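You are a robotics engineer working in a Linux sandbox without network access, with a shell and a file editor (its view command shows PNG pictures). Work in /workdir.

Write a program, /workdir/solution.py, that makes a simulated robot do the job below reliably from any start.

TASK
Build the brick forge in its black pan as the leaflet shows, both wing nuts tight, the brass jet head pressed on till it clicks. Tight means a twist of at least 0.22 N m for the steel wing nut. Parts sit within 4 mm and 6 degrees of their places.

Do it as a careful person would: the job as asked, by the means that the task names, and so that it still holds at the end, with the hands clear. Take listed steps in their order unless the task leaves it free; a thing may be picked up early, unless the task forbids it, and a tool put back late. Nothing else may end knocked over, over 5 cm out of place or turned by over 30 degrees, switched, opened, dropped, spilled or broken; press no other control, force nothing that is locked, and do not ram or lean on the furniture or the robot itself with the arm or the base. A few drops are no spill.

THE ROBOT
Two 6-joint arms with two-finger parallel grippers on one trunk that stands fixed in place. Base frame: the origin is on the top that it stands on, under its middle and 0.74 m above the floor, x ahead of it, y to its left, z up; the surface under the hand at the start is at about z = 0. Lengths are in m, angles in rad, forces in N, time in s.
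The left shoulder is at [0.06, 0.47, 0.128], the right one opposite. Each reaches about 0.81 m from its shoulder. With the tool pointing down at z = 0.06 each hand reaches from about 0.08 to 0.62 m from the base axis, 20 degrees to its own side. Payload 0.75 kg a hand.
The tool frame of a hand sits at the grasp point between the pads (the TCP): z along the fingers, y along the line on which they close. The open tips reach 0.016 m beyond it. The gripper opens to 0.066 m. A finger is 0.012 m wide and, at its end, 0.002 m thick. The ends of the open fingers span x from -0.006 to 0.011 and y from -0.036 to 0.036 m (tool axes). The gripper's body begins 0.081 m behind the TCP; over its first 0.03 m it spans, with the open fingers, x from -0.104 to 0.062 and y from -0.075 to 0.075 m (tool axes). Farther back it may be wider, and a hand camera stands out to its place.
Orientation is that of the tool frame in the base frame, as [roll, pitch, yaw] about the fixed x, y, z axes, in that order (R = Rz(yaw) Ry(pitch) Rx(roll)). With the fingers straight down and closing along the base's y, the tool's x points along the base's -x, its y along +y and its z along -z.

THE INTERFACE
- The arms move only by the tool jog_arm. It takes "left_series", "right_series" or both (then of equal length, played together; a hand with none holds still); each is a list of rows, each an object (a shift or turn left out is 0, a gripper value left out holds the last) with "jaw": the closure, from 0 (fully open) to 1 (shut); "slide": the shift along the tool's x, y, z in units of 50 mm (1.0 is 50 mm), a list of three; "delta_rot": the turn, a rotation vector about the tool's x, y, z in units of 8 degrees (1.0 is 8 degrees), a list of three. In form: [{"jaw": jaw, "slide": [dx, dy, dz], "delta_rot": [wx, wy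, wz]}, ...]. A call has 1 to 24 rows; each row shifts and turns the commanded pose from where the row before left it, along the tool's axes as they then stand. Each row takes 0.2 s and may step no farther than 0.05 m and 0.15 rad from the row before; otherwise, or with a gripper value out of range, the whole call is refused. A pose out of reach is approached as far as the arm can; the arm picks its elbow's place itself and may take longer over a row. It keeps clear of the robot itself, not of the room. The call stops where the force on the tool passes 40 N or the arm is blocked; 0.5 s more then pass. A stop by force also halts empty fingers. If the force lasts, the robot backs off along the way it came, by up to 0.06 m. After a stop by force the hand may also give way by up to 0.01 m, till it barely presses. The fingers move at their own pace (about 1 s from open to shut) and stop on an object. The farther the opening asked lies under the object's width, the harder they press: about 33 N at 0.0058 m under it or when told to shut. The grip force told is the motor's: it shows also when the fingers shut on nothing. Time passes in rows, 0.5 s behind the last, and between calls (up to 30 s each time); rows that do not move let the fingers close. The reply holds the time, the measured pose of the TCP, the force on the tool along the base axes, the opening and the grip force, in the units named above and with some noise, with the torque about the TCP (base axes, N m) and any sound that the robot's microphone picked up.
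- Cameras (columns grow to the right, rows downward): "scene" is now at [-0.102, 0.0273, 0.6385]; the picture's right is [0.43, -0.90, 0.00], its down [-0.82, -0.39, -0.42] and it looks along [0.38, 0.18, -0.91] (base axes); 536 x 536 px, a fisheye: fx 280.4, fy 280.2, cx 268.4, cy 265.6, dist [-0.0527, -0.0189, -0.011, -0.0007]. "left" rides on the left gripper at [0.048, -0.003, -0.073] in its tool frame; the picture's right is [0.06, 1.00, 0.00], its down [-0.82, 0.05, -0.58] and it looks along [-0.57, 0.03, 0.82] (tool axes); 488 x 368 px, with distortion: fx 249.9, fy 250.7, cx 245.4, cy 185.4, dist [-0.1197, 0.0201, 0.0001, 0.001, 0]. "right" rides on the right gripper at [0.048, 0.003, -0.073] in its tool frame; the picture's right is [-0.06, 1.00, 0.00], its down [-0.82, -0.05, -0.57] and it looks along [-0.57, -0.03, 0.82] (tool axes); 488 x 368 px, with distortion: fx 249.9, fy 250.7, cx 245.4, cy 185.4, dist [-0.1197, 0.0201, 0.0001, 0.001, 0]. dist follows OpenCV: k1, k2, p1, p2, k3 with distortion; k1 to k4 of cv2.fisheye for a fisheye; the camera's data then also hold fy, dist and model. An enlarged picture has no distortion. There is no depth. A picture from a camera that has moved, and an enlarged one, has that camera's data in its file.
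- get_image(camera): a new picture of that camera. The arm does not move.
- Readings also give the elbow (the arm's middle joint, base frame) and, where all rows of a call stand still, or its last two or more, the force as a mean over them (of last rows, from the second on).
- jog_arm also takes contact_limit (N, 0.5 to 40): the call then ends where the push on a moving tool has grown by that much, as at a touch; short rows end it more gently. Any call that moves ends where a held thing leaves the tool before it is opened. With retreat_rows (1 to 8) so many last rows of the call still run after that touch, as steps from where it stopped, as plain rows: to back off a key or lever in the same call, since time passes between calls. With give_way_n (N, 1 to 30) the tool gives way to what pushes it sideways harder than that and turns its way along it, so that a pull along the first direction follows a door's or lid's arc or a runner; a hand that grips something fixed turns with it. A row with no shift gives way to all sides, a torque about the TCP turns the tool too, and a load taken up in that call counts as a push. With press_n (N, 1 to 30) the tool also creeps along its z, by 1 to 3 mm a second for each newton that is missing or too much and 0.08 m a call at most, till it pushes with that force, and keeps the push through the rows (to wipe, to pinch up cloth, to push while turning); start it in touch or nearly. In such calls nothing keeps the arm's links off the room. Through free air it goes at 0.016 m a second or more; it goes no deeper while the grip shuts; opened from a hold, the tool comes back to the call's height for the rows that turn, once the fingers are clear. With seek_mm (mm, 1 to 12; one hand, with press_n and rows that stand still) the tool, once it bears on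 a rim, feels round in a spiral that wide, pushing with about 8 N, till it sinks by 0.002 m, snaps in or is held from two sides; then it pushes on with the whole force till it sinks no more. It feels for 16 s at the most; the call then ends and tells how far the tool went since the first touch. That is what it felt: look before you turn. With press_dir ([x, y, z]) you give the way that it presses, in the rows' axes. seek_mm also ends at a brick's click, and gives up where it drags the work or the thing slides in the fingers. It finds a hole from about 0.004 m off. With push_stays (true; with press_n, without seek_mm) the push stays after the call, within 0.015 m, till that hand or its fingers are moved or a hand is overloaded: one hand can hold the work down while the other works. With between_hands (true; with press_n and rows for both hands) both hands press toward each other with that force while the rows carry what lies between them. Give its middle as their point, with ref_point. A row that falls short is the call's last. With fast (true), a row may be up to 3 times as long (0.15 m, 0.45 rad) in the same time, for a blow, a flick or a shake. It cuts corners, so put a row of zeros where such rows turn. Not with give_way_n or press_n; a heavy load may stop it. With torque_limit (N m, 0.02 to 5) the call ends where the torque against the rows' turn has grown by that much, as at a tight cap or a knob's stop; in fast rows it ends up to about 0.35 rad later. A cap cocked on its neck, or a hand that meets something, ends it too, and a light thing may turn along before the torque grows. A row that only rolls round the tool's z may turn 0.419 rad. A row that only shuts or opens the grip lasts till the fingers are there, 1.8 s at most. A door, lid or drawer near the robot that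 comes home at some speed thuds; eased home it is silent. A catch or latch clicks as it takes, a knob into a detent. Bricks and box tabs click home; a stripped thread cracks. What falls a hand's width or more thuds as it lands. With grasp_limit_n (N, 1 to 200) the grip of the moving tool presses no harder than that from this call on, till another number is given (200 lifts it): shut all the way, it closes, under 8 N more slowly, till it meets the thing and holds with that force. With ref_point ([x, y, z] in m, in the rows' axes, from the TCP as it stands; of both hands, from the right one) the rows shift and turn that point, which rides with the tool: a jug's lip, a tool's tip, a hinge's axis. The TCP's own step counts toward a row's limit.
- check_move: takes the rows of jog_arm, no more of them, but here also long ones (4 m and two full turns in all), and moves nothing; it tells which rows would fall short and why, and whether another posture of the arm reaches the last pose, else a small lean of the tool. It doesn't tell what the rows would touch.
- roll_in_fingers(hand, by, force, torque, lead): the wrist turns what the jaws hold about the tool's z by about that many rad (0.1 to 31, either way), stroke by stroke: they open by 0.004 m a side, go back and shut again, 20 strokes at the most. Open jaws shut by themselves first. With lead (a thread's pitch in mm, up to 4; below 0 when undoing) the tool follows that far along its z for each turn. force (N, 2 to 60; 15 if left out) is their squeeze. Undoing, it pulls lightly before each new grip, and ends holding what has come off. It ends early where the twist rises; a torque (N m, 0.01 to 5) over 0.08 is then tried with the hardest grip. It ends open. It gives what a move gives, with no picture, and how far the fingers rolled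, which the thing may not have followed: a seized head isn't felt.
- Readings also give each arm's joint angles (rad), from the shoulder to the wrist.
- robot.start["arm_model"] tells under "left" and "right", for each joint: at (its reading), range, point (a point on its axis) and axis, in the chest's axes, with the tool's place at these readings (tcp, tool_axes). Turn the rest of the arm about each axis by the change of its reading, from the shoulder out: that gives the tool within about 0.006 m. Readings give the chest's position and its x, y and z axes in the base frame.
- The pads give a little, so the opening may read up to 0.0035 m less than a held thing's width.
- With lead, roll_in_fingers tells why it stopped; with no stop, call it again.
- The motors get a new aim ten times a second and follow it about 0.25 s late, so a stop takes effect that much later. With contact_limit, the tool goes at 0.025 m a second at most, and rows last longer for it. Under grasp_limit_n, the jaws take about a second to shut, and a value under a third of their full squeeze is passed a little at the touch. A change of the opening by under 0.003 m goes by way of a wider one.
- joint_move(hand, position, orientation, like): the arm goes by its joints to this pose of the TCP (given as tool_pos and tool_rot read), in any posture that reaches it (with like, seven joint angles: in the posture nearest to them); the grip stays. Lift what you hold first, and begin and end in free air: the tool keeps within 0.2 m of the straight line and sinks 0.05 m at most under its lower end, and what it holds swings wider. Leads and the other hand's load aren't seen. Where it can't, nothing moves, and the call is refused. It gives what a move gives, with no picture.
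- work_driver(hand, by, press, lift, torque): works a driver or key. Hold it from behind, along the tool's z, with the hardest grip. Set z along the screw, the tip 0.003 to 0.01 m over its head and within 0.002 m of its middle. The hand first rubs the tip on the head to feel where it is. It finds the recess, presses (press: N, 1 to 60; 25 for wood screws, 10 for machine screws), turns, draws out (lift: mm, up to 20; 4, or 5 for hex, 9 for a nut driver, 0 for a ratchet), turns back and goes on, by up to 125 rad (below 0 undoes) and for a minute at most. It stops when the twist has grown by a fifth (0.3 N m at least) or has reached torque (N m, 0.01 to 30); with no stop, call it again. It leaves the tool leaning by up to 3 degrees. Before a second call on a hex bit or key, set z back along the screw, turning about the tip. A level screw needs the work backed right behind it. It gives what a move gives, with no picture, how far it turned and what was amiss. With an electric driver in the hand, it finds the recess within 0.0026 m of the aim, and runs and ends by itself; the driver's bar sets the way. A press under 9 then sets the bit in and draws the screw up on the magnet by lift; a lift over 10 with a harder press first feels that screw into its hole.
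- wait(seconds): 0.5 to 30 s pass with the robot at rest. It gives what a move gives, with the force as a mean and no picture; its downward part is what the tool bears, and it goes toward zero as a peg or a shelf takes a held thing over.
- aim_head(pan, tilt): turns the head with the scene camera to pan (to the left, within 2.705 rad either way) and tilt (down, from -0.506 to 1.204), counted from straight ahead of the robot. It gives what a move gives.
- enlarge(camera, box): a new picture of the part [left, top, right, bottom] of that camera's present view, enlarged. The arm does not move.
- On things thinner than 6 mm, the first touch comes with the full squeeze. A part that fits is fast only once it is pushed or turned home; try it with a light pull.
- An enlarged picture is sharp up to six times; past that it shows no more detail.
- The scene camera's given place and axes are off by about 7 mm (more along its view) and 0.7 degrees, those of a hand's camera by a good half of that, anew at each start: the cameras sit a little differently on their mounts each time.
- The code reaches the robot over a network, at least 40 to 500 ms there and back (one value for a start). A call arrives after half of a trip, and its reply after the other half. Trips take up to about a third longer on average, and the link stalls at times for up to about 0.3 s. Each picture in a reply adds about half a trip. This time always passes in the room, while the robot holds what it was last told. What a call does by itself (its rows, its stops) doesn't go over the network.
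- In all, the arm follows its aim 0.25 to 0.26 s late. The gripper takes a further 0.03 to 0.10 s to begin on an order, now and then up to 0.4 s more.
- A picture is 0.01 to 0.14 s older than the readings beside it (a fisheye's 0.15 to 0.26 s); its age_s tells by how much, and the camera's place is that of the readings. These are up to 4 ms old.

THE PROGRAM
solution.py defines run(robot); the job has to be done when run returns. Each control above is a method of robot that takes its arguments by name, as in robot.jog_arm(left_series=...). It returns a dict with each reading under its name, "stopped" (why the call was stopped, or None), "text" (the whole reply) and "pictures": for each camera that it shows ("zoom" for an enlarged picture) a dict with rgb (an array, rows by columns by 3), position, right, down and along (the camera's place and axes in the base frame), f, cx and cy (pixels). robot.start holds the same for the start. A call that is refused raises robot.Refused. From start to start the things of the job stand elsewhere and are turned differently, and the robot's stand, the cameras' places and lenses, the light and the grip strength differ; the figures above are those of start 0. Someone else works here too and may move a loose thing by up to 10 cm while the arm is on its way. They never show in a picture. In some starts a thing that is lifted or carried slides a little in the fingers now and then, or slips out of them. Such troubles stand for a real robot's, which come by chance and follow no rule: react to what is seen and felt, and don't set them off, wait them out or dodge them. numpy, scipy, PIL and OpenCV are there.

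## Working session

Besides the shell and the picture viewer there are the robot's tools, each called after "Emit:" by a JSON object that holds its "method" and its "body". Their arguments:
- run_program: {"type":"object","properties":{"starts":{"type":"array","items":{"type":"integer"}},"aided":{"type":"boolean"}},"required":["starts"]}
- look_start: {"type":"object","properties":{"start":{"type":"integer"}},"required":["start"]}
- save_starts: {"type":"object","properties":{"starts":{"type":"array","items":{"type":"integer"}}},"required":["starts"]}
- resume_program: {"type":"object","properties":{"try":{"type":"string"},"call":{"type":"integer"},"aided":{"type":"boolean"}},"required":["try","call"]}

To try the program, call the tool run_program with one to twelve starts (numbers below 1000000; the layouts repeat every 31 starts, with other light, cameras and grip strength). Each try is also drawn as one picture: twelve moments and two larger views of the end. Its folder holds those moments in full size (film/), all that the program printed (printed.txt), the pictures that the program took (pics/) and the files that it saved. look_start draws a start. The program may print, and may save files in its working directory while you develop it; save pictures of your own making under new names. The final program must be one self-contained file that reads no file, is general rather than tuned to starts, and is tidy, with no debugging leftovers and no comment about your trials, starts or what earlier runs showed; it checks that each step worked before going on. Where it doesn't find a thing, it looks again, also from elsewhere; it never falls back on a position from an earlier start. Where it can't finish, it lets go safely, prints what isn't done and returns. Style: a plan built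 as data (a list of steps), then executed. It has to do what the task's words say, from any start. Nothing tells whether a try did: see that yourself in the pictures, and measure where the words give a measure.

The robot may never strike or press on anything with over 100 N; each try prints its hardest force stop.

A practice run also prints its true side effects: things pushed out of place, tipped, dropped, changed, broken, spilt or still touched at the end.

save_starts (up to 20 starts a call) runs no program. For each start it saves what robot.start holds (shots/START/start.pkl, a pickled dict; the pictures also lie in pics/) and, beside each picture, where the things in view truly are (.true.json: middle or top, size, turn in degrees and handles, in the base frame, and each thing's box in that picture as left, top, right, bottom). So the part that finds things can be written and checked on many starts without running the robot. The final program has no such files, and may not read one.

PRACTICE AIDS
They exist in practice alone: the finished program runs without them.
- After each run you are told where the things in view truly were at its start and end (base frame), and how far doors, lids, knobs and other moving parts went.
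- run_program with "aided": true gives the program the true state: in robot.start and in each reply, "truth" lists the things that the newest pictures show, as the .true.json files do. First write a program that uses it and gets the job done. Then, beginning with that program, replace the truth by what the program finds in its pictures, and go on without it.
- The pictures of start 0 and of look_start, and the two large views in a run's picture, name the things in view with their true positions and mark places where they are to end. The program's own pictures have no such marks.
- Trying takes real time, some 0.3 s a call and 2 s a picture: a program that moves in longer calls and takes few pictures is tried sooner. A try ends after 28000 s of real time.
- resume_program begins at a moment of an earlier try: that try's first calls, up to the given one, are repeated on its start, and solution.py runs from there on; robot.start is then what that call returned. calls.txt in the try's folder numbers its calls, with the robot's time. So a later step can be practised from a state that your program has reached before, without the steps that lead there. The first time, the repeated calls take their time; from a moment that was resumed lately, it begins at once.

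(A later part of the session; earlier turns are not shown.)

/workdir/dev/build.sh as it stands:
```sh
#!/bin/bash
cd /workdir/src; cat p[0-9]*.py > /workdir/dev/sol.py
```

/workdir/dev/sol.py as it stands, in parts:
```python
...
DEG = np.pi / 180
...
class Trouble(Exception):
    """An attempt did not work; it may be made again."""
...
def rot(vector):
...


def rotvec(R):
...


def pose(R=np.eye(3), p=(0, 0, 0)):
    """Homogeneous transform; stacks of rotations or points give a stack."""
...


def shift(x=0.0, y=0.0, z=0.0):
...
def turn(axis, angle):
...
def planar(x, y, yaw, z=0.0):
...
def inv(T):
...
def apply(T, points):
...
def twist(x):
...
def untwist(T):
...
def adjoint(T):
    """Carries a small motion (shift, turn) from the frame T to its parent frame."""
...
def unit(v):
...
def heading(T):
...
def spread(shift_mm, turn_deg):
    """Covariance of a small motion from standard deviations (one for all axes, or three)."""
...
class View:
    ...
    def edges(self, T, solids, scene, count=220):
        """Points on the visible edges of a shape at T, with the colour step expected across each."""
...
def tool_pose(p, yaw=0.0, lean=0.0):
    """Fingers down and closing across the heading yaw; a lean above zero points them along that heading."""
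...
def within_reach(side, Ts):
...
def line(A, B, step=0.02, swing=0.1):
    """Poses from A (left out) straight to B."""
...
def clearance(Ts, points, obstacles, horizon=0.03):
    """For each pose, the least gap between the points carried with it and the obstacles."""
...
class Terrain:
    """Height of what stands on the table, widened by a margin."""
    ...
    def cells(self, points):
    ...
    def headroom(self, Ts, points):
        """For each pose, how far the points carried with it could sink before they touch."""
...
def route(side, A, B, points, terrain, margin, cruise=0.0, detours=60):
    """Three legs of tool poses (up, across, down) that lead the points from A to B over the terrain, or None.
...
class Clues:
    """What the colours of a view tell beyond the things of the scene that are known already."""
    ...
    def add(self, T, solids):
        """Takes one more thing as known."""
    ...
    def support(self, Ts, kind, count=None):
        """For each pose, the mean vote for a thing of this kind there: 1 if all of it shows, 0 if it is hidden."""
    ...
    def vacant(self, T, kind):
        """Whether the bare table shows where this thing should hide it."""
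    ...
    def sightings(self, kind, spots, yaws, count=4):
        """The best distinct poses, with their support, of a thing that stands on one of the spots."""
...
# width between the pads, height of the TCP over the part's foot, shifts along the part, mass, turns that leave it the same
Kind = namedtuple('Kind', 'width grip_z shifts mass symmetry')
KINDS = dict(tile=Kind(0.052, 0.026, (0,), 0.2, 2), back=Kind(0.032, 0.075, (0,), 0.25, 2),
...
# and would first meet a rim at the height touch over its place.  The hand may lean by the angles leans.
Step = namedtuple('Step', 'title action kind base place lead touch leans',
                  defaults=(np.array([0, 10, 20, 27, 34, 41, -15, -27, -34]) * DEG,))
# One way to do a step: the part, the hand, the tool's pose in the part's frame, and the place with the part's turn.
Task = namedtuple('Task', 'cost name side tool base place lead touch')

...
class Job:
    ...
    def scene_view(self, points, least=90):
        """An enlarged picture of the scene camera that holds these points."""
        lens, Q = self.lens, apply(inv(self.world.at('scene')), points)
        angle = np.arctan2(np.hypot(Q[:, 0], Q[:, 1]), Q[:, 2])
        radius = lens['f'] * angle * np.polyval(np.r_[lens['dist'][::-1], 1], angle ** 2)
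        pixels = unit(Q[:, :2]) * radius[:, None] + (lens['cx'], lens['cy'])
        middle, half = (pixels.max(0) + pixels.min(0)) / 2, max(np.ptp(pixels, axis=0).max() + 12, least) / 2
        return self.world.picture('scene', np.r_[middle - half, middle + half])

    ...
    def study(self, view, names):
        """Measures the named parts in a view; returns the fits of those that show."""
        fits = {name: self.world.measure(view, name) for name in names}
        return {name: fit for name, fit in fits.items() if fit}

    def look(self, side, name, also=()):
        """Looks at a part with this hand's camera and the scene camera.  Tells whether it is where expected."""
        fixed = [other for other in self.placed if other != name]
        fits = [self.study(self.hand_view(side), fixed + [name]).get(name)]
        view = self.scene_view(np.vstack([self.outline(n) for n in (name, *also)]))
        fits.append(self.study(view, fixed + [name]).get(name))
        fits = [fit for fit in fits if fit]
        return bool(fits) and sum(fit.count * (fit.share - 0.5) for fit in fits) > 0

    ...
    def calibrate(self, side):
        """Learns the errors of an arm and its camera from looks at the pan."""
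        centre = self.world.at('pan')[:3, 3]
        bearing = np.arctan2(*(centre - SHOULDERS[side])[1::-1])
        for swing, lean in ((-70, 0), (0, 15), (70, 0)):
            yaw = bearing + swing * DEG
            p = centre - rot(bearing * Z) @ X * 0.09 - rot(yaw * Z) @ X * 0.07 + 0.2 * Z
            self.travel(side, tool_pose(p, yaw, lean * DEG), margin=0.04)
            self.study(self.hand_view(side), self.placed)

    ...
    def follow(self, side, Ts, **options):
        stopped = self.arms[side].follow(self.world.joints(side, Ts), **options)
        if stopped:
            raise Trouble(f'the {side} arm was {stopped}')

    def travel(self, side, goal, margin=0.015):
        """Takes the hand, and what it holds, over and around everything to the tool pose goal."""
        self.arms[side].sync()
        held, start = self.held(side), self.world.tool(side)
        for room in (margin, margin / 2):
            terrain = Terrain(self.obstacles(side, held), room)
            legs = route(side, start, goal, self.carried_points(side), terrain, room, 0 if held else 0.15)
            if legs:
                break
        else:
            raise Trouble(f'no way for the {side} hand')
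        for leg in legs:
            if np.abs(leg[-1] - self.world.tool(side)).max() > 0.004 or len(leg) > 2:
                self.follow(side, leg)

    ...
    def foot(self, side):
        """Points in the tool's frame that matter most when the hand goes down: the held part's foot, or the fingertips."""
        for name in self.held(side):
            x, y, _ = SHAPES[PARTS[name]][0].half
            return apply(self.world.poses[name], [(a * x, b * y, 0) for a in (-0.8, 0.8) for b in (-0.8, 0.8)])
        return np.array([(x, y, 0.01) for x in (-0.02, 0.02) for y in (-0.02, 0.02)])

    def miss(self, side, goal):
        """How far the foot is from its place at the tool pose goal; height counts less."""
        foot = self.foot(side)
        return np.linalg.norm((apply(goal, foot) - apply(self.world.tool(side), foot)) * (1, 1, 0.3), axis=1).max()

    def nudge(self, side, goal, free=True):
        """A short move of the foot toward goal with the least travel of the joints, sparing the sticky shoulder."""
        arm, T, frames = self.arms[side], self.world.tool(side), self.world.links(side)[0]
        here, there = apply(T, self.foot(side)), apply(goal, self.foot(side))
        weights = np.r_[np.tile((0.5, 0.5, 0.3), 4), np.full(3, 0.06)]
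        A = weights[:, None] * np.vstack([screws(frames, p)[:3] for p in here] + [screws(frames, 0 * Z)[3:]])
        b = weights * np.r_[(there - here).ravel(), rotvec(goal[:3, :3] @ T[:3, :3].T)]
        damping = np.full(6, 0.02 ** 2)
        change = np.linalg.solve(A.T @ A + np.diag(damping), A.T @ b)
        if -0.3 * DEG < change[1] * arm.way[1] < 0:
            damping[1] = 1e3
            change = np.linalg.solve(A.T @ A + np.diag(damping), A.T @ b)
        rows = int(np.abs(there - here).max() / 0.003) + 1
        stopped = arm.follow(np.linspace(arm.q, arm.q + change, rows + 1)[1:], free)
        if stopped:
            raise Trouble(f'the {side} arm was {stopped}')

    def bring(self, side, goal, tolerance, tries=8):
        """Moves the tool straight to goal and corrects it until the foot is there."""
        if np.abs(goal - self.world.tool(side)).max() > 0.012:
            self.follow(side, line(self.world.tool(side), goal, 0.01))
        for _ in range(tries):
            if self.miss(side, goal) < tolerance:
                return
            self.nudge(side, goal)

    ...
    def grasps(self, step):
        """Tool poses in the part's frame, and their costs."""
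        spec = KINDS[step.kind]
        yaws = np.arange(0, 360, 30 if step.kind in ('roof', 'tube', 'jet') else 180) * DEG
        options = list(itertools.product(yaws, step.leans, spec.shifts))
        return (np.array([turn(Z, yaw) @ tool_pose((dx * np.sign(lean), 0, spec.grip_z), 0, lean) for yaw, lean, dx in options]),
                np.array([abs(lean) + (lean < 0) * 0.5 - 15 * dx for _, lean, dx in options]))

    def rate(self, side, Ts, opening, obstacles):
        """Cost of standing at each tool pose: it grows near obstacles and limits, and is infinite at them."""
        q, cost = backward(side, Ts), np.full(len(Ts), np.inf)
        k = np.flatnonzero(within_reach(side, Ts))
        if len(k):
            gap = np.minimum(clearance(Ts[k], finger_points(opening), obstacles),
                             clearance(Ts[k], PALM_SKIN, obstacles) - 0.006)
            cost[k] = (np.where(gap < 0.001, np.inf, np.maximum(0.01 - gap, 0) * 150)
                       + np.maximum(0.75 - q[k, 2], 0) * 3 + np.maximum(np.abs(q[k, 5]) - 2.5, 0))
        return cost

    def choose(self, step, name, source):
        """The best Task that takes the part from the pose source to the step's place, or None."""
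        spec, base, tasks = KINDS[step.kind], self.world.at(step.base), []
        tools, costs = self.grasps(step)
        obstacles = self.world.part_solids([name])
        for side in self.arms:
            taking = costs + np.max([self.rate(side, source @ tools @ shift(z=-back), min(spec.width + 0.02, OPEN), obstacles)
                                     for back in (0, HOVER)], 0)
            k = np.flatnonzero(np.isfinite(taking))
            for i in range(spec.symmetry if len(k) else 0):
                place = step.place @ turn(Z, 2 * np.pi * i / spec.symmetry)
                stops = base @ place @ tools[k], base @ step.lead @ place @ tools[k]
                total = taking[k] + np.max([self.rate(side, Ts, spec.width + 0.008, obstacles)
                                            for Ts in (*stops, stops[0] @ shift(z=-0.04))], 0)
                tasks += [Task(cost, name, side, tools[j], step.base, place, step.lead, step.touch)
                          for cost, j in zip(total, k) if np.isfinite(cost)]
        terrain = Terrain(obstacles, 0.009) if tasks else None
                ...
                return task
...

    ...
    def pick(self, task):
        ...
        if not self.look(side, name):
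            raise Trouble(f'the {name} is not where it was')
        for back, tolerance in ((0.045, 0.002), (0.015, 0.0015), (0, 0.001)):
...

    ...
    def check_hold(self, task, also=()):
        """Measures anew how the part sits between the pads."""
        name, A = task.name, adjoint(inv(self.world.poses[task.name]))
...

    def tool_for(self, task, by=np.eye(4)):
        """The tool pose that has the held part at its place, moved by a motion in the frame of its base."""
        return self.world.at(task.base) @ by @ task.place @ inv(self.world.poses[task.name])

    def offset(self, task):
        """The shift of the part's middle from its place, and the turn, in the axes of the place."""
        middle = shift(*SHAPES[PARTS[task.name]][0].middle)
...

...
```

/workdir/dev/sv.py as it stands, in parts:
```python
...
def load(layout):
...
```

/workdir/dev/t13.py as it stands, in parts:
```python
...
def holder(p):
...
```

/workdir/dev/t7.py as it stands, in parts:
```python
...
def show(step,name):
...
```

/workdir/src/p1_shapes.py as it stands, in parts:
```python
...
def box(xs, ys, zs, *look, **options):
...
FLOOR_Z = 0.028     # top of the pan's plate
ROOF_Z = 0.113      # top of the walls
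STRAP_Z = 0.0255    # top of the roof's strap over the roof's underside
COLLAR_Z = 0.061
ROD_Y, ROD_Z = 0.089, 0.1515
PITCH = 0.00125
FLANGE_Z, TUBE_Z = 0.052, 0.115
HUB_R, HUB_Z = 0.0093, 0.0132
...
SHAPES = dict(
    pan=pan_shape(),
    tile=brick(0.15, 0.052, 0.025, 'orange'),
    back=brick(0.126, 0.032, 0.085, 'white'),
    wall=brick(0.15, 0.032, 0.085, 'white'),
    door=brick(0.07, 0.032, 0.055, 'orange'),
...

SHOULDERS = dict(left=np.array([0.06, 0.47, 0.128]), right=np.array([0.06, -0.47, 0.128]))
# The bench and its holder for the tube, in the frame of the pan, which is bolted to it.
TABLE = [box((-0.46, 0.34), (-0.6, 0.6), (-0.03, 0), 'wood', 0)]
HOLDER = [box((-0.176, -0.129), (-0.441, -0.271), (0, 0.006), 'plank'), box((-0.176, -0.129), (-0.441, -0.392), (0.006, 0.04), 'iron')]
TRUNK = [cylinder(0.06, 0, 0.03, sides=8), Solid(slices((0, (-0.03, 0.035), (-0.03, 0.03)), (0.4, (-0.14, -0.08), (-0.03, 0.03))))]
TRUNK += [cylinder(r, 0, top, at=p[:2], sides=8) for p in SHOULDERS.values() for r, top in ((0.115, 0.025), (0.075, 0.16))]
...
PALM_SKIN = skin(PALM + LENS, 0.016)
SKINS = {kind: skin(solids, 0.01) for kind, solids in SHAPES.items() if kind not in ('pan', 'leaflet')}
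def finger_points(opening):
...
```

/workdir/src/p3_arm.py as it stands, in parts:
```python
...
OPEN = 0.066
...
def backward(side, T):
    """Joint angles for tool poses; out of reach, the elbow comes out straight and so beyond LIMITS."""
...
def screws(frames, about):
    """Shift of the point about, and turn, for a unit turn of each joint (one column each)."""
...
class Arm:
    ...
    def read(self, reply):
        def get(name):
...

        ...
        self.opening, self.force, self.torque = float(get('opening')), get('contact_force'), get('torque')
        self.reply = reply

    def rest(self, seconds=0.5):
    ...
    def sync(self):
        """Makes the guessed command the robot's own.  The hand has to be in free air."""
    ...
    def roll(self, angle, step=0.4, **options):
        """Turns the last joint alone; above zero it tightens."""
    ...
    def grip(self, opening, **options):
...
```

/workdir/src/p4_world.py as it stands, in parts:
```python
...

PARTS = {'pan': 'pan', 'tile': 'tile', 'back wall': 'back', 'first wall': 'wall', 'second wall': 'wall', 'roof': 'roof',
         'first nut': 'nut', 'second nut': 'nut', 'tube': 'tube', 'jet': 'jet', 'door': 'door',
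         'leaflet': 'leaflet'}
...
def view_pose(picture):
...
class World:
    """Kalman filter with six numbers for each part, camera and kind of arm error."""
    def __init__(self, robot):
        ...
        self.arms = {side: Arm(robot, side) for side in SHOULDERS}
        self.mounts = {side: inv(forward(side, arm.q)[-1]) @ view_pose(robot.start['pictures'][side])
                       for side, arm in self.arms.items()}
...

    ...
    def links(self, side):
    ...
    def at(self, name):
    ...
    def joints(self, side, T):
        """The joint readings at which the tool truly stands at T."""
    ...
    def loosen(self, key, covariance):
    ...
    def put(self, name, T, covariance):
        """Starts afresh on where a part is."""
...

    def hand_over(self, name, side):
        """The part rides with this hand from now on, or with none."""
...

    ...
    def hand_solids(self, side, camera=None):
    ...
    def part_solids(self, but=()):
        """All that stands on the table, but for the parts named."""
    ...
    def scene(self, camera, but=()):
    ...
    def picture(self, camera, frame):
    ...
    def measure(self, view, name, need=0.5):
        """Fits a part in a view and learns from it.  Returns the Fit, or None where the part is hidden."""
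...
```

```bash
cd /workdir; cp src/p7_job.py dev/p7_prev.txt; cat > src/p7_job.py <<'EOF'
# ---------------------------------------------------------------- looking

HOVER = 0.06
PARKED = {side: tool_pose(p + (0.22, 0.04 * np.sign(p[1]), 0.19), np.sign(p[1]) * 0.18) for side, p in SHOULDERS.items()}
SIGHTED = spread(np.array([5, 5, 0.2]), np.array([0.1, 0.1, 6]))
NUDGED = spread(np.array([3, 3, 0.2]), np.array([0.1, 0.1, 3]))
PROPPED = spread(3, 7)
SLIDE = spread(np.array([4, 0.2, 4]), np.array([0.7, 5, 1.0]))
SEATED = spread(np.array([3, 3, 0.3]), np.array([0.4, 0.4, 180]))
YAWS = {kind: np.arange(*degrees) * DEG for kind, degrees in dict(
    brick=(0, 180, 7.5), tube=(0, 1), jet=(0, 1), pan=(-30, 31, 5), leaflet=(-30, 31, 3)).items()}


class Eyes:
    """Keeps the belief about the world up to date."""

    def __init__(self, robot):
        self.robot, self.world = robot, World(robot)
        self.arms, self.lens = self.world.arms, robot.start['pictures']['scene']
        self.placed = []

    def loose(self):
        return [name for name in self.world.poses if name not in self.placed and name not in self.world.holder]

    def missing(self):
        return [name for name in PARTS if name not in self.world.poses]

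    def scene_view(self, points, least=90):
        """An enlarged picture of the scene camera that holds these points."""
        lens, Q = self.lens, apply(inv(self.world.at('scene')), points)
        angle = np.arctan2(np.hypot(Q[:, 0], Q[:, 1]), Q[:, 2])
        radius = lens['f'] * angle * np.polyval(np.r_[lens['dist'][::-1], 1], angle ** 2)
        pixels = unit(Q[:, :2]) * radius[:, None] + (lens['cx'], lens['cy'])
        middle, half = (pixels.max(0) + pixels.min(0)) / 2, max(np.ptp(pixels, axis=0).max() + 12, least) / 2
        return self.world.picture('scene', np.r_[middle - half, middle + half])

    def table_views(self):
        return [self.scene_view(np.array(list(itertools.product(xs, ys, (0, 0.09)))))
                for xs in ((0.27, 0.68), (-0.04, 0.3)) for ys in ((0.14, 0.59), (-0.25, 0.25), (-0.59, -0.14))]

    def hand_view(self, side):
        height, width = self.robot.start['pictures'][side]['rgb'].shape[:2]
        return self.world.picture(side, (0, 0, width, height))

    def outline(self, names):
        return np.vstack([apply(self.world.at(name), solid.edges[0]) for name in names for solid in SHAPES[PARTS[name]]])

    def study(self, view, names):
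        """Measures the named parts in a view; returns the fits of those that show."""
        fits = {name: self.world.measure(view, name) for name in names}
        return {name: fit for name, fit in fits.items() if fit}

    def look(self, side, name, also=()):
        """Looks at a part with this hand's camera and the scene camera.  Tells whether it is where expected."""
        names = [other for other in self.placed if other != name] + [name]
        fits = [self.study(self.hand_view(side), names).get(name),
                self.study(self.scene_view(self.outline([name, *also])), names).get(name)]
        return sum(fit.count * (fit.share - 0.5) for fit in fits if fit) > 0

    def vacated(self, names):
        """Those of the named things in whose place the scene camera sees the bare table."""
        if not names:
            return []
        clues = Clues(self.scene_view(self.outline(names)), self.world.scene('scene', names))
        gone = [name for name in names if clues.vacant(self.world.at(name), PARTS[name])]
        return gone if len(names) == 1 else [name for name in gone if self.vacated([name])]

    def spots(self):
        """Points of the table, or of the holder's plate, where a thing may stand."""
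        grid = np.mgrid[-0.09:0.74:0.004, -0.64:0.64:0.004].reshape(2, -1).T
        terrain = Terrain([(self.world.at('pan'), HOLDER[:1])] if 'pan' in self.world.poses else [], 0)
        return np.c_[grid, terrain.heights[tuple(terrain.cells(grid).T)]]

    def find(self, names, views):
        """Searches the views for things whose place is not known, wherever they may stand."""
        world, spots = self.world, self.spots()
        for view in views:
            view.T = world.at(view.camera)
        sources = [Clues(view, world.scene(view.camera)) for view in views] if names else []
        for name in names:
            kind, best = PARTS[name], (1.0 if name == 'leaflet' else 1.28, None, None)
            found = [(*sighting, clues) for clues in sources
                     for sighting in clues.sightings(kind, spots, YAWS.get(kind, YAWS['brick']))]
            for _, T, clues in sorted(found, key=lambda row: -row[0])[:8]:
                world.put(name, T, SIGHTED)
                fit = world.measure(clues.view, name, need=np.inf)
                if fit and fit.share > 0.5:
                    T = T @ twist(fit.motion)
                    best = max(best, (fit.share + clues.support(T, kind), T, clues.view), key=lambda row: row[0])
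                world.forget(name)
            _, T, view = best
            if view:
                height = spots[np.linalg.norm(spots[:, :2] - T[:2, 3], axis=1).argmin(), 2]
                world.put(name, planar(*T[:2, 3], heading(T), height), SIGHTED)
                world.measure(view, name)
                for clues in sources:
                    clues.view.T = world.at(clues.view.camera)
                    clues.add(world.at(name), SHAPES[kind])


# ---------------------------------------------------------------- moving

class Mover(Eyes):
    """Moves the hands, with what they hold, by the belief about the world."""

    def obstacles(self, but=()):
        return self.world.part_solids(but) + ([(self.world.at('pan'), SHED)] if 'pan' in self.world.poses else [])

    def held(self, side):
        return [name for name, holder in self.world.holder.items() if holder == side]

    def carried_points(self, side):
        return np.vstack([finger_points(self.arms[side].opening), PALM_SKIN]
                         + [apply(self.world.poses[name], SKINS[PARTS[name]]) for name in self.held(side)])

    def follow(self, side, Ts, **options):
        stopped = self.arms[side].follow(self.world.joints(side, Ts), **options)
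        if stopped:
            raise Trouble(f'the {side} arm was {stopped}')

    def move(self, side, goal, step, **options):
        self.follow(side, line(self.world.tool(side), goal, step), **options)

    def travel(self, side, goal, margin=0.015):
        """Takes the hand, and what it holds, over and around everything to the tool pose goal."""
        self.arms[side].sync()
        held, start = self.held(side), self.world.tool(side)
        obstacles = self.obstacles(held) + self.world.hand_solids(OTHER[side])
        for room in (margin, margin / 2):
            legs = route(side, start, goal, self.carried_points(side), Terrain(obstacles, room), room, 0 if held else 0.15)
            if legs:
                break
        else:
            raise Trouble(f'no way for the {side} hand')
        for leg in legs:
            if np.abs(leg[-1] - self.world.tool(side)).max() > 0.004 or len(leg) > 2:
                self.follow(side, leg)

    def park(self, side):
        if np.linalg.norm(self.world.tool(side)[:3, 3] - PARKED[side][:3, 3]) > 0.06:
            self.travel(side, PARKED[side], margin=0.03)

    def foot(self, side):
        """Points in the tool's frame that matter most when the hand goes down: the held part's foot, or the fingertips."""
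        for name in self.held(side):
            x, y, _ = SHAPES[PARTS[name]][0].half
            return apply(self.world.poses[name], [(a * x, b * y, 0) for a in (-0.8, 0.8) for b in (-0.8, 0.8)])
        return np.array([(x, y, 0.01) for x in (-0.02, 0.02) for y in (-0.02, 0.02)])

    def miss(self, side, goal):
        """How far the foot is from its place at the tool pose goal; height counts less."""
        foot = self.foot(side)
        return np.linalg.norm((apply(goal, foot) - apply(self.world.tool(side), foot)) * (1, 1, 0.3), axis=1).max()

    def nudge(self, side, goal, free=True):
        """A short move of the foot toward goal with the least travel of the joints, sparing the sticky shoulder."""
        arm, T, frames = self.arms[side], self.world.tool(side), self.world.links(side)[0]
        here, there = apply(T, self.foot(side)), apply(goal, self.foot(side))
        weights = np.r_[np.tile((0.5, 0.5, 0.3), 4), np.full(3, 0.06)]
        A = weights[:, None] * np.vstack([screws(frames, p)[:3] for p in here] + [screws(frames, 0 * Z)[3:]])
        b = weights * np.r_[(there - here).ravel(), rotvec(goal[:3, :3] @ T[:3, :3].T)]
        damping = np.full(6, 0.02 ** 2)
        change = np.linalg.solve(A.T @ A + np.diag(damping), A.T @ b)
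        if -0.3 * DEG < change[1] * arm.way[1] < 0:
            damping[1] = 1e3
            change = np.linalg.solve(A.T @ A + np.diag(damping), A.T @ b)
        rows = int(np.abs(there - here).max() / 0.003) + 1
        stopped = arm.follow(np.linspace(arm.q, arm.q + change, rows + 1)[1:], free)
        if stopped:
            raise Trouble(f'the {side} arm was {stopped}')

    def bring(self, side, goal, tolerance, tries=8):
        """Moves the tool straight to goal and corrects it until the foot is there."""
        if np.abs(goal - self.world.tool(side)).max() > 0.012:
            self.move(side, goal, 0.01)
        for _ in range(tries):
            if self.miss(side, goal) < tolerance:
                return
            self.nudge(side, goal)

    def look_from(self, side, p, yaw, lean=0.0):
        """A picture of the hand's camera from high over the table, or None where the hand cannot get there."""
        self.park(OTHER[side])
        goal = tool_pose(p, yaw, lean)
        if not within_reach(side, goal) or clearance(goal[None], self.carried_points(side), self.obstacles())[0] < 0.025:
            return None
        self.travel(side, goal, margin=0.03)
        return self.hand_view(side)

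    def calibrate(self, side):
        """Learns the errors of an arm and its camera from looks at the pan."""
        centre = self.world.at('pan')[:3, 3]
        bearing = np.arctan2(*(centre - SHOULDERS[side])[1::-1])
        for swing, lean in ((-70, 0), (0, 15), (70, 0)):
            yaw = bearing + swing * DEG
            view = self.look_from(side, centre - rot(bearing * Z) @ X * 0.09 - rot(yaw * Z) @ X * 0.07 + 0.2 * Z, yaw, lean * DEG)
            if view:
                self.study(view, self.placed)

    def survey(self):
        """Looks over the whole table, with the hands out of the way, for whatever is missing or has moved."""
        for side in self.arms:
            self.park(side)
        for name in self.vacated(self.loose()):
            self.world.forget(name)
        if self.missing():
            views = self.table_views()
            self.find([name for name in self.missing() if name == 'pan'], views)
            self.find(self.missing(), views)

    def search(self):
        """Looks for what is still missing with the hands' cameras."""
        for side, shoulder in SHOULDERS.items():
            for distance, bearing, yaw in ((0.25, 0, 0), (0.44, 10, 70), (0.44, 40, 20), (0.3, 70, 100)):
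                inward = -np.sign(shoulder[1]) * DEG
                p = shoulder * (1, 1, 0) + rot(inward * bearing * Z) @ X * distance + 0.21 * Z
                view = self.look_from(side, p, inward * yaw) if self.missing() else None
                if view:
                    self.study(view, self.placed)
                    self.find(self.missing(), [view])


# ---------------------------------------------------------------- picking and setting down

# Width between the pads, height of the TCP over the part's foot, shifts along the part, mass, turns that leave it the same.
Kind = namedtuple('Kind', 'width grip_z shifts mass symmetry')
KINDS = dict(tile=Kind(0.052, 0.026, (0,), 0.2, 2), back=Kind(0.032, 0.075, (0,), 0.25, 2),
             wall=Kind(0.032, 0.075, (0, -0.008, -0.016), 0.3, 2), door=Kind(0.032, 0.060, (0,), 0.1, 2),
             roof=Kind(0.0284, 0.048, (0,), 0.45, 2), nut=Kind(2 * HUB_R, 0.0195, (0,), 0.03, 2),
             tube=Kind(0.021, 0.097, (0,), 0.1, 12), jet=Kind(0.03, 0.024, (0,), 0.1, 12))
LEANS = np.array([0, 10, 20, 27, 34, 41, -15, -27, -34]) * DEG

# A part of this kind goes to the pose place in the frame of the part base.  It comes by way of lead @ place,
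# and would first meet a rim at the height touch over its place.  The hand may lean by the angles leans.
Step = namedtuple('Step', 'title action kind base place lead touch leans', defaults=(None, None, LEANS))
# One way to do a step: the part, the hand, the tool's pose in the part's frame, and the place with the part's turn.
Task = namedtuple('Task', 'cost name side tool base place lead touch')


class Job(Mover):
    """Picks parts up and sets them down."""

    def __init__(self, robot):
        super().__init__(robot)
        self.tried = []     # tasks begun for the present step

    def grasps(self, step):
        """Tool poses in the part's frame, and their costs."""
        spec = KINDS[step.kind]
        yaws = np.arange(0, 360, 30 if step.kind in ('roof', 'tube', 'jet') else 180) * DEG
        options = list(itertools.product(yaws, step.leans, spec.shifts))
        return (np.array([turn(Z, yaw) @ tool_pose((dx * np.sign(lean), 0, spec.grip_z), 0, lean) for yaw, lean, dx in options]),
                np.array([abs(lean) + (lean < 0) * 0.5 - 15 * dx for _, lean, dx in options]))

    def rate(self, side, Ts, opening, obstacles):
        """Cost of standing at each tool pose: it grows near obstacles and limits, and is infinite at them."""
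        q, cost = backward(side, Ts), np.full(len(Ts), np.inf)
        k = np.flatnonzero(within_reach(side, Ts))
        if len(k):
            gap = np.minimum(clearance(Ts[k], finger_points(opening), obstacles),
                             clearance(Ts[k], PALM_SKIN, obstacles) - 0.006)
            cost[k] = (np.where(gap < 0.001, np.inf, np.maximum(0.01 - gap, 0) * 150)
                       + np.maximum(0.75 - q[k, 2], 0) * 3 + np.maximum(np.abs(q[k, 5]) - 2.5, 0))
        return cost

    def drawn_out(self, name, source):
        """Where a part at source has to be slid to before it can be lifted: out from under the pan's plate."""
        plate, points = (self.world.at('pan'), SHAPES['pan'][:1]), SKINS[PARTS[name]]
        low = points[apply(source, points)[:, 2] < FLOOR_Z - 0.001]
        over = Terrain([plate], 0.006)
        if not len(low) or Terrain([plate], 0.003).headroom(source, low) > -0.003:
            return source
        others = [(T, [solid for solid in solids if solid is not plate[1][0]]) for T, solids in self.obstacles([name])]
        best = np.inf, source
        for angle in np.arange(0, 360, 15) * DEG:
            Ts = pose(p=np.outer(np.arange(1, 26) * 0.004, rot(angle * Z) @ X)) @ source
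            clear = np.flatnonzero(over.headroom(Ts, low) > -0.003)
            if len(clear):
                gap = clearance(Ts[:clear[0] + 1], points, others, 0.01)
                best = min(best, (0.004 * clear[0] - 4 * gap.min() - 4 * gap[-1], Ts[clear[0]]), key=lambda row: row[0])
        return best[1]

    def choose(self, step, name, source):
        """The best Task that takes the part from the pose source to the step's place, or None."""
        spec, base, tasks = KINDS[step.kind], self.world.at(step.base), []
        tools, costs = self.grasps(step)
        obstacles, free = self.obstacles([name]), self.drawn_out(name, source)
        for side in self.arms:
            stops = [source @ tools, source @ tools @ shift(z=-HOVER)] + [free @ tools] * (free is not source)
            taking = costs + np.max([self.rate(side, Ts, min(spec.width + 0.02, OPEN), obstacles) for Ts in stops], 0)
            for old in self.tried:
                taking += 0.25 * (old.name == name and old.side == side) * (np.abs(tools - old.tool).max((1, 2)) < 0.2)
            k = np.flatnonzero(np.isfinite(taking))
            for i in range(spec.symmetry if len(k) else 0):
                place = step.place @ turn(Z, 2 * np.pi * i / spec.symmetry)
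                stops = base @ place @ tools[k], base @ step.lead @ place @ tools[k]
                total = taking[k] + np.max([self.rate(side, Ts, spec.width + 0.008, obstacles)
                                            for Ts in (*stops, stops[0] @ shift(z=-0.04))], 0)
                tasks += [Task(cost, name, side, tools[j], step.base, place, step.lead, step.touch)
                          for cost, j in zip(total, k) if np.isfinite(cost)]
        terrain = Terrain(obstacles, 0.009) if tasks else None
        for task in sorted(tasks, key=lambda task: task.cost)[:12]:
            points = np.vstack([finger_points(spec.width), PALM_SKIN, apply(inv(task.tool), SKINS[step.kind])])
            if route(task.side, free @ task.tool, base @ task.lead @ task.place @ task.tool, points, terrain, 0.009):
                return task
        return None

    def table_steps(self, name, near, count):
        """Steps that set a part down on roomy spots of the table, those near the given point first."""
        kind, pan = PARTS[name], self.world.at('pan')
        grid = np.mgrid[0.11:0.56:0.03, -0.36:0.37:0.03, 0:np.pi:np.pi / 4].reshape(3, -1).T
        Ts = np.array([planar(*row) for row in grid])
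        room = clearance(Ts, SKINS[kind][::3], self.obstacles([name]) + [(pan @ shift(z=-0.02), SHAPES['pan'][:1])], 0.05)
        cost, steps = np.where(room > 0.015, np.linalg.norm(grid[:, :2] - near[:2], axis=1) - 4 * room, np.inf), []
        while len(steps) < count and np.isfinite(cost.min()):
            k = cost.argmin()
            steps.append(Step('', None, kind, 'pan', inv(pan) @ Ts[k], shift(z=0.02), 0.0))
            cost += np.where(np.arange(len(grid)) == k, np.inf, 0.05 * (np.abs(grid - grid[k]).max(1) < 0.07))
        return steps

    def detour(self, step, name):
        """A Task that sets the part down on a spot from where the step can be done, or None."""
        best = np.inf, None
        for side in self.arms:
            if not any(within_reach(side, self.world.at(step.base) @ step.place @ self.grasps(step)[0])):
                continue
            for stop in self.table_steps(name, np.array([0.2, 0.2 * SHOULDERS[side][1]]), 14):
                onward = self.choose(step, name, self.world.at('pan') @ stop.place)
                there = onward and self.choose(stop, name, self.world.at(name))
                if there and there.cost + onward.cost < best[0]:
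                    best = there.cost + onward.cost, there
        return best[1]

    def fetch(self, step):
        """Picks up a part for the step, by way of a spot on the table where no hand can do it in one go."""
        for _ in range(2):
            names = [name for name in self.loose() if PARTS[name] == step.kind]
            tasks = [task for task in (self.choose(step, name, self.world.at(name)) for name in names) if task]
            if tasks:
                return self.pick(min(tasks, key=lambda task: task.cost))
            task = next(filter(None, (self.detour(step, name) for name in names)), None)
            if not task:
                break
            self.set_down(self.pick(task))
        raise Trouble(f'no {step.kind} can be reached' if names else f'no {step.kind} is in sight')

    def pick(self, task):
        world, name, side = self.world, task.name, task.side
        arm, spec = self.arms[side], KINDS[PARTS[name]]
        self.tried.append(task)
        self.park(OTHER[side])
        arm.grip(min(spec.width + 0.02, OPEN))
        self.travel(side, world.at(name) @ task.tool @ shift(z=-HOVER))
        propped = clearance(world.at(name)[None], SKINS[PARTS[name]], [(world.at('pan'), HOLDER)])[0] < 0.005
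        world.loosen(name, PROPPED if propped else NUDGED)
        if not self.look(side, name):
            world.forget(name)
            raise Trouble(f'the {name} is not where it was')
        for other in self.vacated([other for other in self.loose() if other != name]):
            raise Trouble(f'the {other} has been moved')
        for back, tolerance in ((0.045, 0.002), (0.015, 0.0015), (0, 0.001)):
            self.bring(side, world.at(name) @ task.tool @ shift(z=-back), tolerance)
        source = world.at(name)
        free = self.drawn_out(name, source)
        self.close_on(name, side)
        if free is not source:
            self.move(side, free @ inv(source) @ world.tool(side), 0.003, free=False)
        arm.load = spec.mass
        self.move(side, shift(z=0.015) @ world.tool(side), 0.005)
        self.check_hold(task)
        return task

    def close_on(self, name, side):
        arm = self.arms[side]
        arm.grip(0)
        arm.rest()
        if not self.grips(name, side):
            self.world.forget(name)
            raise Trouble(f'the fingers did not close on the {name}')
        self.world.hand_over(name, side)
        self.world.loosen(name, spread(1.2, 1.0))

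    def grips(self, name, side):
        return -0.005 < self.arms[side].opening - KINDS[PARTS[name]].width < 0.003

    def check_hold(self, task, also=()):
        """Measures anew how the part sits between the pads."""
        name, A = task.name, adjoint(inv(self.world.poses[task.name]))
        self.world.loosen(name, A @ SLIDE @ A.T)
        if not self.grips(name, task.side) or not self.look(task.side, name, also):
            raise Trouble(f'the {name} does not sit in the hand as it did')

    def tool_for(self, task, by=np.eye(4)):
        """The tool pose that has the held part at its place, moved by a motion in the frame of its base."""
        return self.world.at(task.base) @ by @ task.place @ inv(self.world.poses[task.name])

    def offset(self, task):
        """The shift of the part's middle from its place, and the turn, in the axes of the place."""
        middle = shift(*SHAPES[PARTS[task.name]][0].middle)
        error = untwist(inv(self.world.at(task.base) @ task.place @ middle) @ self.world.at(task.name) @ middle)
        return error[:3], error[3:] * (1, 1, KINDS[PARTS[task.name]].symmetry == 2)

    def lower(self, task, press=0.002):
        """Carries the held part over its place, lines it up and lets it down until it bears."""
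        side = task.side
        self.travel(side, self.tool_for(task, task.lead))
        self.check_hold(task, ['pan'])
        self.bring(side, self.tool_for(task, task.lead), 0.002)
        for _ in range(3):
            self.bring(side, self.tool_for(task, shift(z=task.touch + 0.01)), 0.001)
            if not self.look(side, task.name, ['pan']):
                self.check_hold(task, ['pan'])
            self.bring(side, self.tool_for(task, shift(z=task.touch + 0.004)), 0.0006)
            self.move(side, self.tool_for(task, shift(z=-press)), 0.003, free=False)
            if self.offset(task)[0][2] > 0.0015:
                self.move(side, self.tool_for(task, shift(z=-press - 0.003)), 0.003, free=False)
                self.check_hold(task, ['pan'])
            if self.offset(task)[0][2] < 0.0025:
                return
        raise Trouble(f'the {task.name} does not go down into its place')

    def let_go(self, name, side, opening):
        self.arms[side].grip(opening)
        self.arms[side].load = 0
        self.world.hand_over(name, None)

    def release(self, task):
        self.let_go(task.name, task.side, KINDS[PARTS[task.name]].width + 0.008)
        self.arms[task.side].rest()
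        self.world.loosen(task.name, spread(2, 2))
        self.move(task.side, self.world.tool(task.side) @ shift(z=-0.05), 0.008)

    def set_down(self, task):
        """Puts a held part on a spot of the table."""
        self.travel(task.side, self.tool_for(task, task.lead))
        self.check_hold(task)
        self.bring(task.side, self.tool_for(task, shift(z=0.005)), 0.002)
        self.move(task.side, self.tool_for(task, shift(z=-0.003)), 0.002, free=False)
        self.release(task)
        self.world.put(task.name, self.world.at(task.base) @ task.place, NUDGED)
        if not self.look(task.side, task.name):
            self.world.forget(task.name)
            raise Trouble(f'the {task.name} does not stand where it was put')

    def confirm(self, task):
        """Looks whether the part that was let go sits in its place."""
        if not self.look(task.side, task.name, ['pan']):
            raise Trouble(f'the {task.name} is not seen in its place')
        shifted, turned = map(np.linalg.norm, self.offset(task))
        if shifted > 0.0037 or turned > 5 * DEG:
            raise Trouble(f'the {task.name} is {shifted * 1000:.1f} mm and {turned / DEG:.1f} degrees off its place')

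    def recover(self):
        """After a trouble: frees the hands safely and looks again."""
        for side, arm in self.arms.items():
            arm.rest()
            for name in self.held(side):
                if name in self.placed:
                    self.let_go(name, side, OPEN)
                elif self.grips(name, side):
                    self.put_away(name, side)
                else:
                    self.world.forget(name)
                    arm.load = 0
            if np.linalg.norm(self.world.tool(side)[:3, 3] - PARKED[side][:3, 3]) > 0.06:
                arm.grip(min(arm.opening + 0.008, OPEN))
                back = line(self.world.tool(side), self.world.tool(side) @ shift(z=-0.04), 0.008)
                if within_reach(side, back).all():
                    self.follow(side, back)
        self.survey()

    def put_away(self, name, side):
        """Sets a held part down on the nearest spot of the table that the hand can reach as it holds it."""
        tool, width = inv(self.world.poses[name]), KINDS[PARTS[name]].width
        self.move(side, shift(z=0.01) @ self.world.tool(side), 0.005)
        for stop in self.table_steps(name, self.world.at(name)[:3, 3], 80):
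            for place in (stop.place, stop.place @ turn(Z, np.pi)):
                Ts = self.world.at('pan') @ np.array([place, stop.lead @ place]) @ tool
                if self.rate(side, Ts, width + 0.02, self.obstacles([name])).max() < 0.5:
                    return self.set_down(Task(0, name, side, tool, 'pan', place, stop.lead, 0))
        raise Trouble(f'no room for the {name}')


EOF
cat > src/p8_steps.py <<'EOF'
# ---------------------------------------------------------------- the steps

NUT_START_Z, NUT_SEAT_Z = ROD_Z - 0.0045, ROOF_Z + STRAP_Z
STROKE_END = 2.6    # of the last joint, either way
TIGHT = 0.6         # N m as read; this includes the joint's own friction
DOOR_Z = 0.055


def set_in(job, step):
    """Lets a part down into its place."""
    task = job.fetch(step)
    job.lower(task)
    job.release(task)
    job.confirm(task)
    return task


def start_nut(job, step):
    """Sets a nut on its rod and gives it its first turn; a light pull tells that the thread has caught."""
    task = job.fetch(step)
    side, arm = task.side, job.arms[task.side]
    task = task._replace(place=task.place @ turn(Z, job.world.joints(side, job.tool_for(task))[5] + STROKE_END))
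    job.travel(side, job.tool_for(task, task.lead))
    for press in (0.003, 0.005, 0.007):
        job.bring(side, job.tool_for(task, shift(z=task.touch + 0.01)), 0.001)
        job.check_hold(task, ['pan'])
        job.bring(side, job.tool_for(task, shift(z=task.touch + 0.003)), 0.0006)
        job.move(side, job.tool_for(task, shift(z=-press)), 0.002, free=False)
        if arm.roll(2 * STROKE_END, 0.13):
            raise Trouble(f'the {task.name} does not turn')
        before = job.world.tool(side)
        job.move(side, shift(z=0.008) @ before, 0.002, free=False)
        if job.world.tool(side)[2, 3] - before[2, 3] < 0.004:
            job.move(side, before, 0.002, free=False)
            job.let_go(task.name, side, OPEN)
            job.turned[task.name] = 2 * STROKE_END
            return task
        job.move(side, shift(z=0.015) @ before, 0.003)
        arm.roll(-2 * STROKE_END)
    raise Trouble(f'the thread of the {task.name} does not catch')


def regrip_nut(job, step, name, side):
    """Turns the open hand back and shuts it on the hub, at the height to which the turns so far have taken the nut."""
    world, arm = job.world, job.arms[side]
    height = max(NUT_START_Z - PITCH * job.turned[name] / (2 * np.pi), NUT_SEAT_Z)
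    nut = world.at('pan') @ planar(*step.place[:2, 3], heading(inv(world.at('pan')) @ world.at(name)), height)
    goals = nut @ turn(Z, np.array([0, np.pi])) @ tool_pose(KINDS['nut'].grip_z * Z)
    rolls = world.joints(side, goals)[:, 5]
    k = np.argmin(np.abs(rolls + np.pi / 2))
    if np.linalg.norm(world.tool(side)[:3, 3] - goals[k, :3, 3]) > 0.01:
        job.park(OTHER[side])
        arm.grip(OPEN)
        job.travel(side, goals[k] @ shift(z=-0.04))
        job.look(side, name, ['pan'])
        job.bring(side, goals[k] @ shift(z=-0.025), 0.002)
    elif arm.roll(rolls[k] - arm.q[5]):
        raise Trouble('the open hand met something')
    job.bring(side, goals[k], 0.0012, 3)
    arm.grip(0)
    if not job.grips(name, side):
        world.loosen(name, spread(1, np.array([1, 1, 30])))
        raise Trouble(f'the fingers did not close on the hub of the {name}')
    world.put(name, world.at('pan') @ planar(*step.place[:2, 3], heading(inv(world.at('pan')) @ nut), height), spread(0.5, 1))
    world.hand_over(name, side)


def tighten_nut(job, step):
    """Runs the nut that was started last down its rod by half turns, and then twists it tight in small steps."""
    task = job.done[-1]._replace(place=step.place)
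    name, side, world, arm = task.name, task.side, job.world, job.arms[task.side]
    for stroke in range(24):
        regrip_nut(job, step, name, side)
        start = arm.q[5]
        met = arm.roll(min(np.pi, 2.9 - start), 0.13, torque_limit=0.12)
        for _ in range(30 if met else 0):
            if abs(arm.torque[2]) > TIGHT or arm.q[5] > 2.95:
                break
            arm.roll(0.03)
        tight = abs(arm.torque[2]) > TIGHT
        job.turned[name] += arm.q[5] - start
        if tight:
            arm.roll(-0.15)
        job.let_go(name, side, OPEN)
        world.loosen(name, spread(np.array([1, 1, 2]), np.array([1, 1, 20 if met else 3])))
        if tight:
            job.move(side, shift(z=0.04) @ world.tool(side), 0.008)
            task = task._replace(place=planar(*step.place[:2, 3], heading(inv(world.at('pan')) @ world.at(name)), NUT_SEAT_Z))
            if job.look(side, name, ['pan']) and job.offset(task)[0][2] > 0.0037:
                raise Trouble(f'the {name} binds above the strap')
            return task
        if met or stroke % 4 == 1:
            job.study(job.hand_view(side), ['pan', 'roof', name])
    raise Trouble(f'the {name} does not get tight')


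def press_on(job, step):
    """Sets the jet head on the tube and presses until it clicks."""
    task = job.fetch(step)
    side, arm = task.side, job.arms[task.side]
    job.lower(task)
    seat = job.tool_for(task)
    for depth in np.arange(0.006, 0.04, 0.003):
        if arm.heard or arm.force[2] > 32:
            break
        job.follow(side, (shift(z=-depth) @ seat)[None], free=False)
    clicked = arm.heard
    job.move(side, job.world.tool(side), 0.003, free=False)
    if not clicked:
        raise Trouble('the jet head did not click')
    job.release(task)
    return task


def lean_in(job, step):
    """Stands the door in its slot, leaning away from the roof so that the fingers have room."""
    task = job.fetch(step)
    job.lower(task)
    job.release(task)
    job.world.loosen(task.name, spread(2, 6))
    if not job.look(task.side, task.name, ['pan']):
        raise Trouble('the door is not seen in its slot')
    return task


def push_upright(job, step):
    """Pushes the top of the leaning door toward the walls with the shut fingers."""
    leaning = job.done[-1]
    task = leaning._replace(place=planar(*step.place[:2, 3], heading(leaning.place), FLOOR_Z))
    world, side = job.world, task.side
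    R = (world.at('pan') @ leaning.place @ leaning.tool)[:3, :3]

    def tips(p):
        return pose(R, p) @ shift(-0.003, 0, -0.016)

    top = apply(world.at(task.name), DOOR_Z * Z)
    job.arms[side].grip(0)
    if np.linalg.norm(world.tool(side)[:3, 3] - top) > 0.1:
        job.travel(side, tips(top) @ shift(z=-0.04))
        job.look(side, task.name, ['pan'])
    job.bring(side, tips(top + 0.006 * Z), 0.001)
    job.move(side, tips(top - 0.003 * Z), 0.003, free=False)
    job.move(side, tips(apply(world.at('pan') @ task.place, (DOOR_Z - 0.008) * Z)), 0.002, free=False)
    job.move(side, world.tool(side) @ shift(z=-0.05), 0.008)
    job.arms[side].grip(OPEN)
    world.put(task.name, world.at('pan') @ task.place, spread(2.5, 4))
    job.confirm(task)
    return task


DOOR_LEAN = 17 * DEG
DOOR_LEANING = shift(-0.129 + 0.01 * np.tan(DOOR_LEAN), 0, FLOOR_Z) @ turn(Y, -DOOR_LEAN) @ planar(0.016, 0, np.pi / 2)
UPRIGHT = np.zeros(1)

PLAN = [
    Step('lay the hearth tile', set_in, 'tile', 'pan', planar(-0.0165, 0, 0, FLOOR_Z), shift(z=0.028), 0.008),
    Step('stand the back wall', set_in, 'back', 'pan', planar(0.0755, 0, np.pi / 2, FLOOR_Z), shift(z=0.04), 0.016),
    Step('stand the right wall', set_in, 'wall', 'pan', shift(-0.0165, -0.0475, FLOOR_Z), shift(-0.012, 0, 0.04), 0.016),
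    Step('stand the left wall', set_in, 'wall', 'pan', shift(-0.0165, 0.0475, FLOOR_Z), shift(-0.012, 0, 0.04), 0.016),
    Step('lay the roof on', set_in, 'roof', 'pan', shift(z=ROOF_Z), shift(z=0.035), 0.016),
    Step('start the left wing nut', start_nut, 'nut', 'pan', shift(0, ROD_Y, NUT_START_Z), shift(z=0.025), 0.0045, UPRIGHT),
    Step('tighten the left wing nut', tighten_nut, 'nut', 'pan', shift(0, ROD_Y, NUT_SEAT_Z)),
    Step('start the right wing nut', start_nut, 'nut', 'pan', shift(0, -ROD_Y, NUT_START_Z), shift(z=0.025), 0.0045, UPRIGHT),
    Step('tighten the right wing nut', tighten_nut, 'nut', 'pan', shift(0, -ROD_Y, NUT_SEAT_Z)),
    Step('put the burner tube in', set_in, 'tube', 'roof', shift(z=COLLAR_Z - FLANGE_Z), shift(z=0.07), 0.052),
    Step('press the jet head on', press_on, 'jet', 'tube', shift(z=TUBE_Z - 0.015), shift(z=0.04), 0.015),
    Step('lean the door into its slot', lean_in, 'door', 'pan', DOOR_LEANING, shift(-0.008, 0, 0.03), 0.01),
    Step('push the door upright', push_upright, 'door', 'pan', planar(-0.1125, 0, np.pi / 2, FLOOR_Z)),
]
ATTEMPTS = 6


def prepare(job):
    """Finds everything and learns the errors of both arms."""
    job.robot.aim_head(pan=0, tilt=1.1)
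    job.world.head = view_pose(job.robot.get_image(camera='scene')['pictures']['scene'])
    job.survey()
    if 'pan' in job.missing():
        job.search()
    if 'pan' in job.missing():
        raise Trouble('the pan is not in sight')
    job.placed.append('pan')
    for side in ('right', 'left'):
        job.calibrate(side)
    job.search()


def carry_out(job, step):
    """Does one step, with fresh looks and other grasps after a trouble."""
    job.tried = []
    for attempt in range(ATTEMPTS):
        try:
            if attempt:
                job.recover()
            if not any(PARTS[name] == step.kind for name in job.loose()) and step.lead is not None:
                job.survey()
                job.search()
            task = step.action(job, step)
        except (Trouble, job.robot.Refused) as trouble:
            print(f'{step.title}: {trouble}')
        else:
            job.done.append(task)
            job.placed += [task.name] * (task.name not in job.placed)
            return
    raise Trouble(f'could not {step.title}')


def run(robot):
    job = Job(robot)
    try:
        prepare(job)
        for step in PLAN:
            carry_out(job, step)
        for side in job.arms:
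            job.park(side)
        print('The forge is built.')
    except (Trouble, robot.Refused) as trouble:
        print(f'Stopped: {trouble}.  Not done:', ', '.join(step.title for step in PLAN[len(job.done):]))
        try:
            job.recover()
        except (Trouble, robot.Refused) as trouble:
            print(f'The hands are not clear: {trouble}')
EOF
python3 - <<'EOF'
p='/workdir/src/p7_job.py'; s=open(p).read()
s=s.replace("""        self.tried = []     # tasks begun for the present step
""","""        self.done, self.tried = [], []      # the tasks of the steps done, and those begun for the present one
        self.turned = {}                    # how far each nut has been turned on its rod
""")
open(p,'w').write(s)
p='/workdir/src/p4_world.py'; s=open(p).read()
a=s.index("PARTS = {"); b=s.index("DRIFT = ")
s=s[:a]+"""PARTS = {'pan': 'pan', 'leaflet': 'leaflet', 'roof': 'roof', 'first wall': 'wall', 'second wall': 'wall', 'back wall': 'back',
         'tile': 'tile', 'door': 'door', 'jet head': 'jet', 'tube': 'tube', 'first nut': 'nut', 'second nut': 'nut'}
"""+s[b:]
s=s.replace("""    def hand_over(self""","""    def forget(self, name):
        self.poses.pop(name, None)
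        self.holder.pop(name, None)

    def hand_over(self""")
open(p,'w').write(s)
p='/workdir/src/p1_shapes.py'; s=open(p).read()
s=s.replace("""
SHOULDERS = dict(left=np.array([0.06, 0.47, 0.128]), right=np.array([0.06, -0.47, 0.128]))
""","""
SHOULDERS = dict(left=np.array([0.06, 0.47, 0.128]), right=np.array([0.06, -0.47, 0.128]))
OTHER = dict(left='right', right='left')
""")
s=s.replace("# The bench and its holder for the tube, in the frame of the pan, which is bolted to it.","# The bench, its holder for the tube and the wall behind it, in the frame of the pan, which is bolted to the bench.")
s=s.replace("TRUNK = [cyl","SHED = [box((0.36, 0.4), (-0.7, 0.7), (0, 1))]\nTRUNK = [cyl")
open(p,'w').write(s)
p='/workdir/src/p3_arm.py'; s=open(p).read()
s=s.replace("""        self.reply = reply
""","""        self.reply, self.heard = reply, reply.get('heard')
""")
open(p,'w').write(s)
EOF
python3 - <<'EOF'
import pickle
recs,_=pickle.load(open('/workdir/runs/016_start0/recs.pkl','rb'))
print([(r[0],r[3]['heard']) for r in recs if r[3].get('heard')])
for run in ('009','013','014','018'):
    recs,_=pickle.load(open('/workdir/runs/%s_start0/recs.pkl'%run,'rb')); print(run,[(r[0],r[3]['heard']) for r in recs if r[3].get('heard')])
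EOF
bash dev/build.sh; python3 -c "import sys; sys.path.insert(0,'dev'); import sol"
```

```text
[(360, 'snap')]
009 []
013 []
014 []
018 []
```

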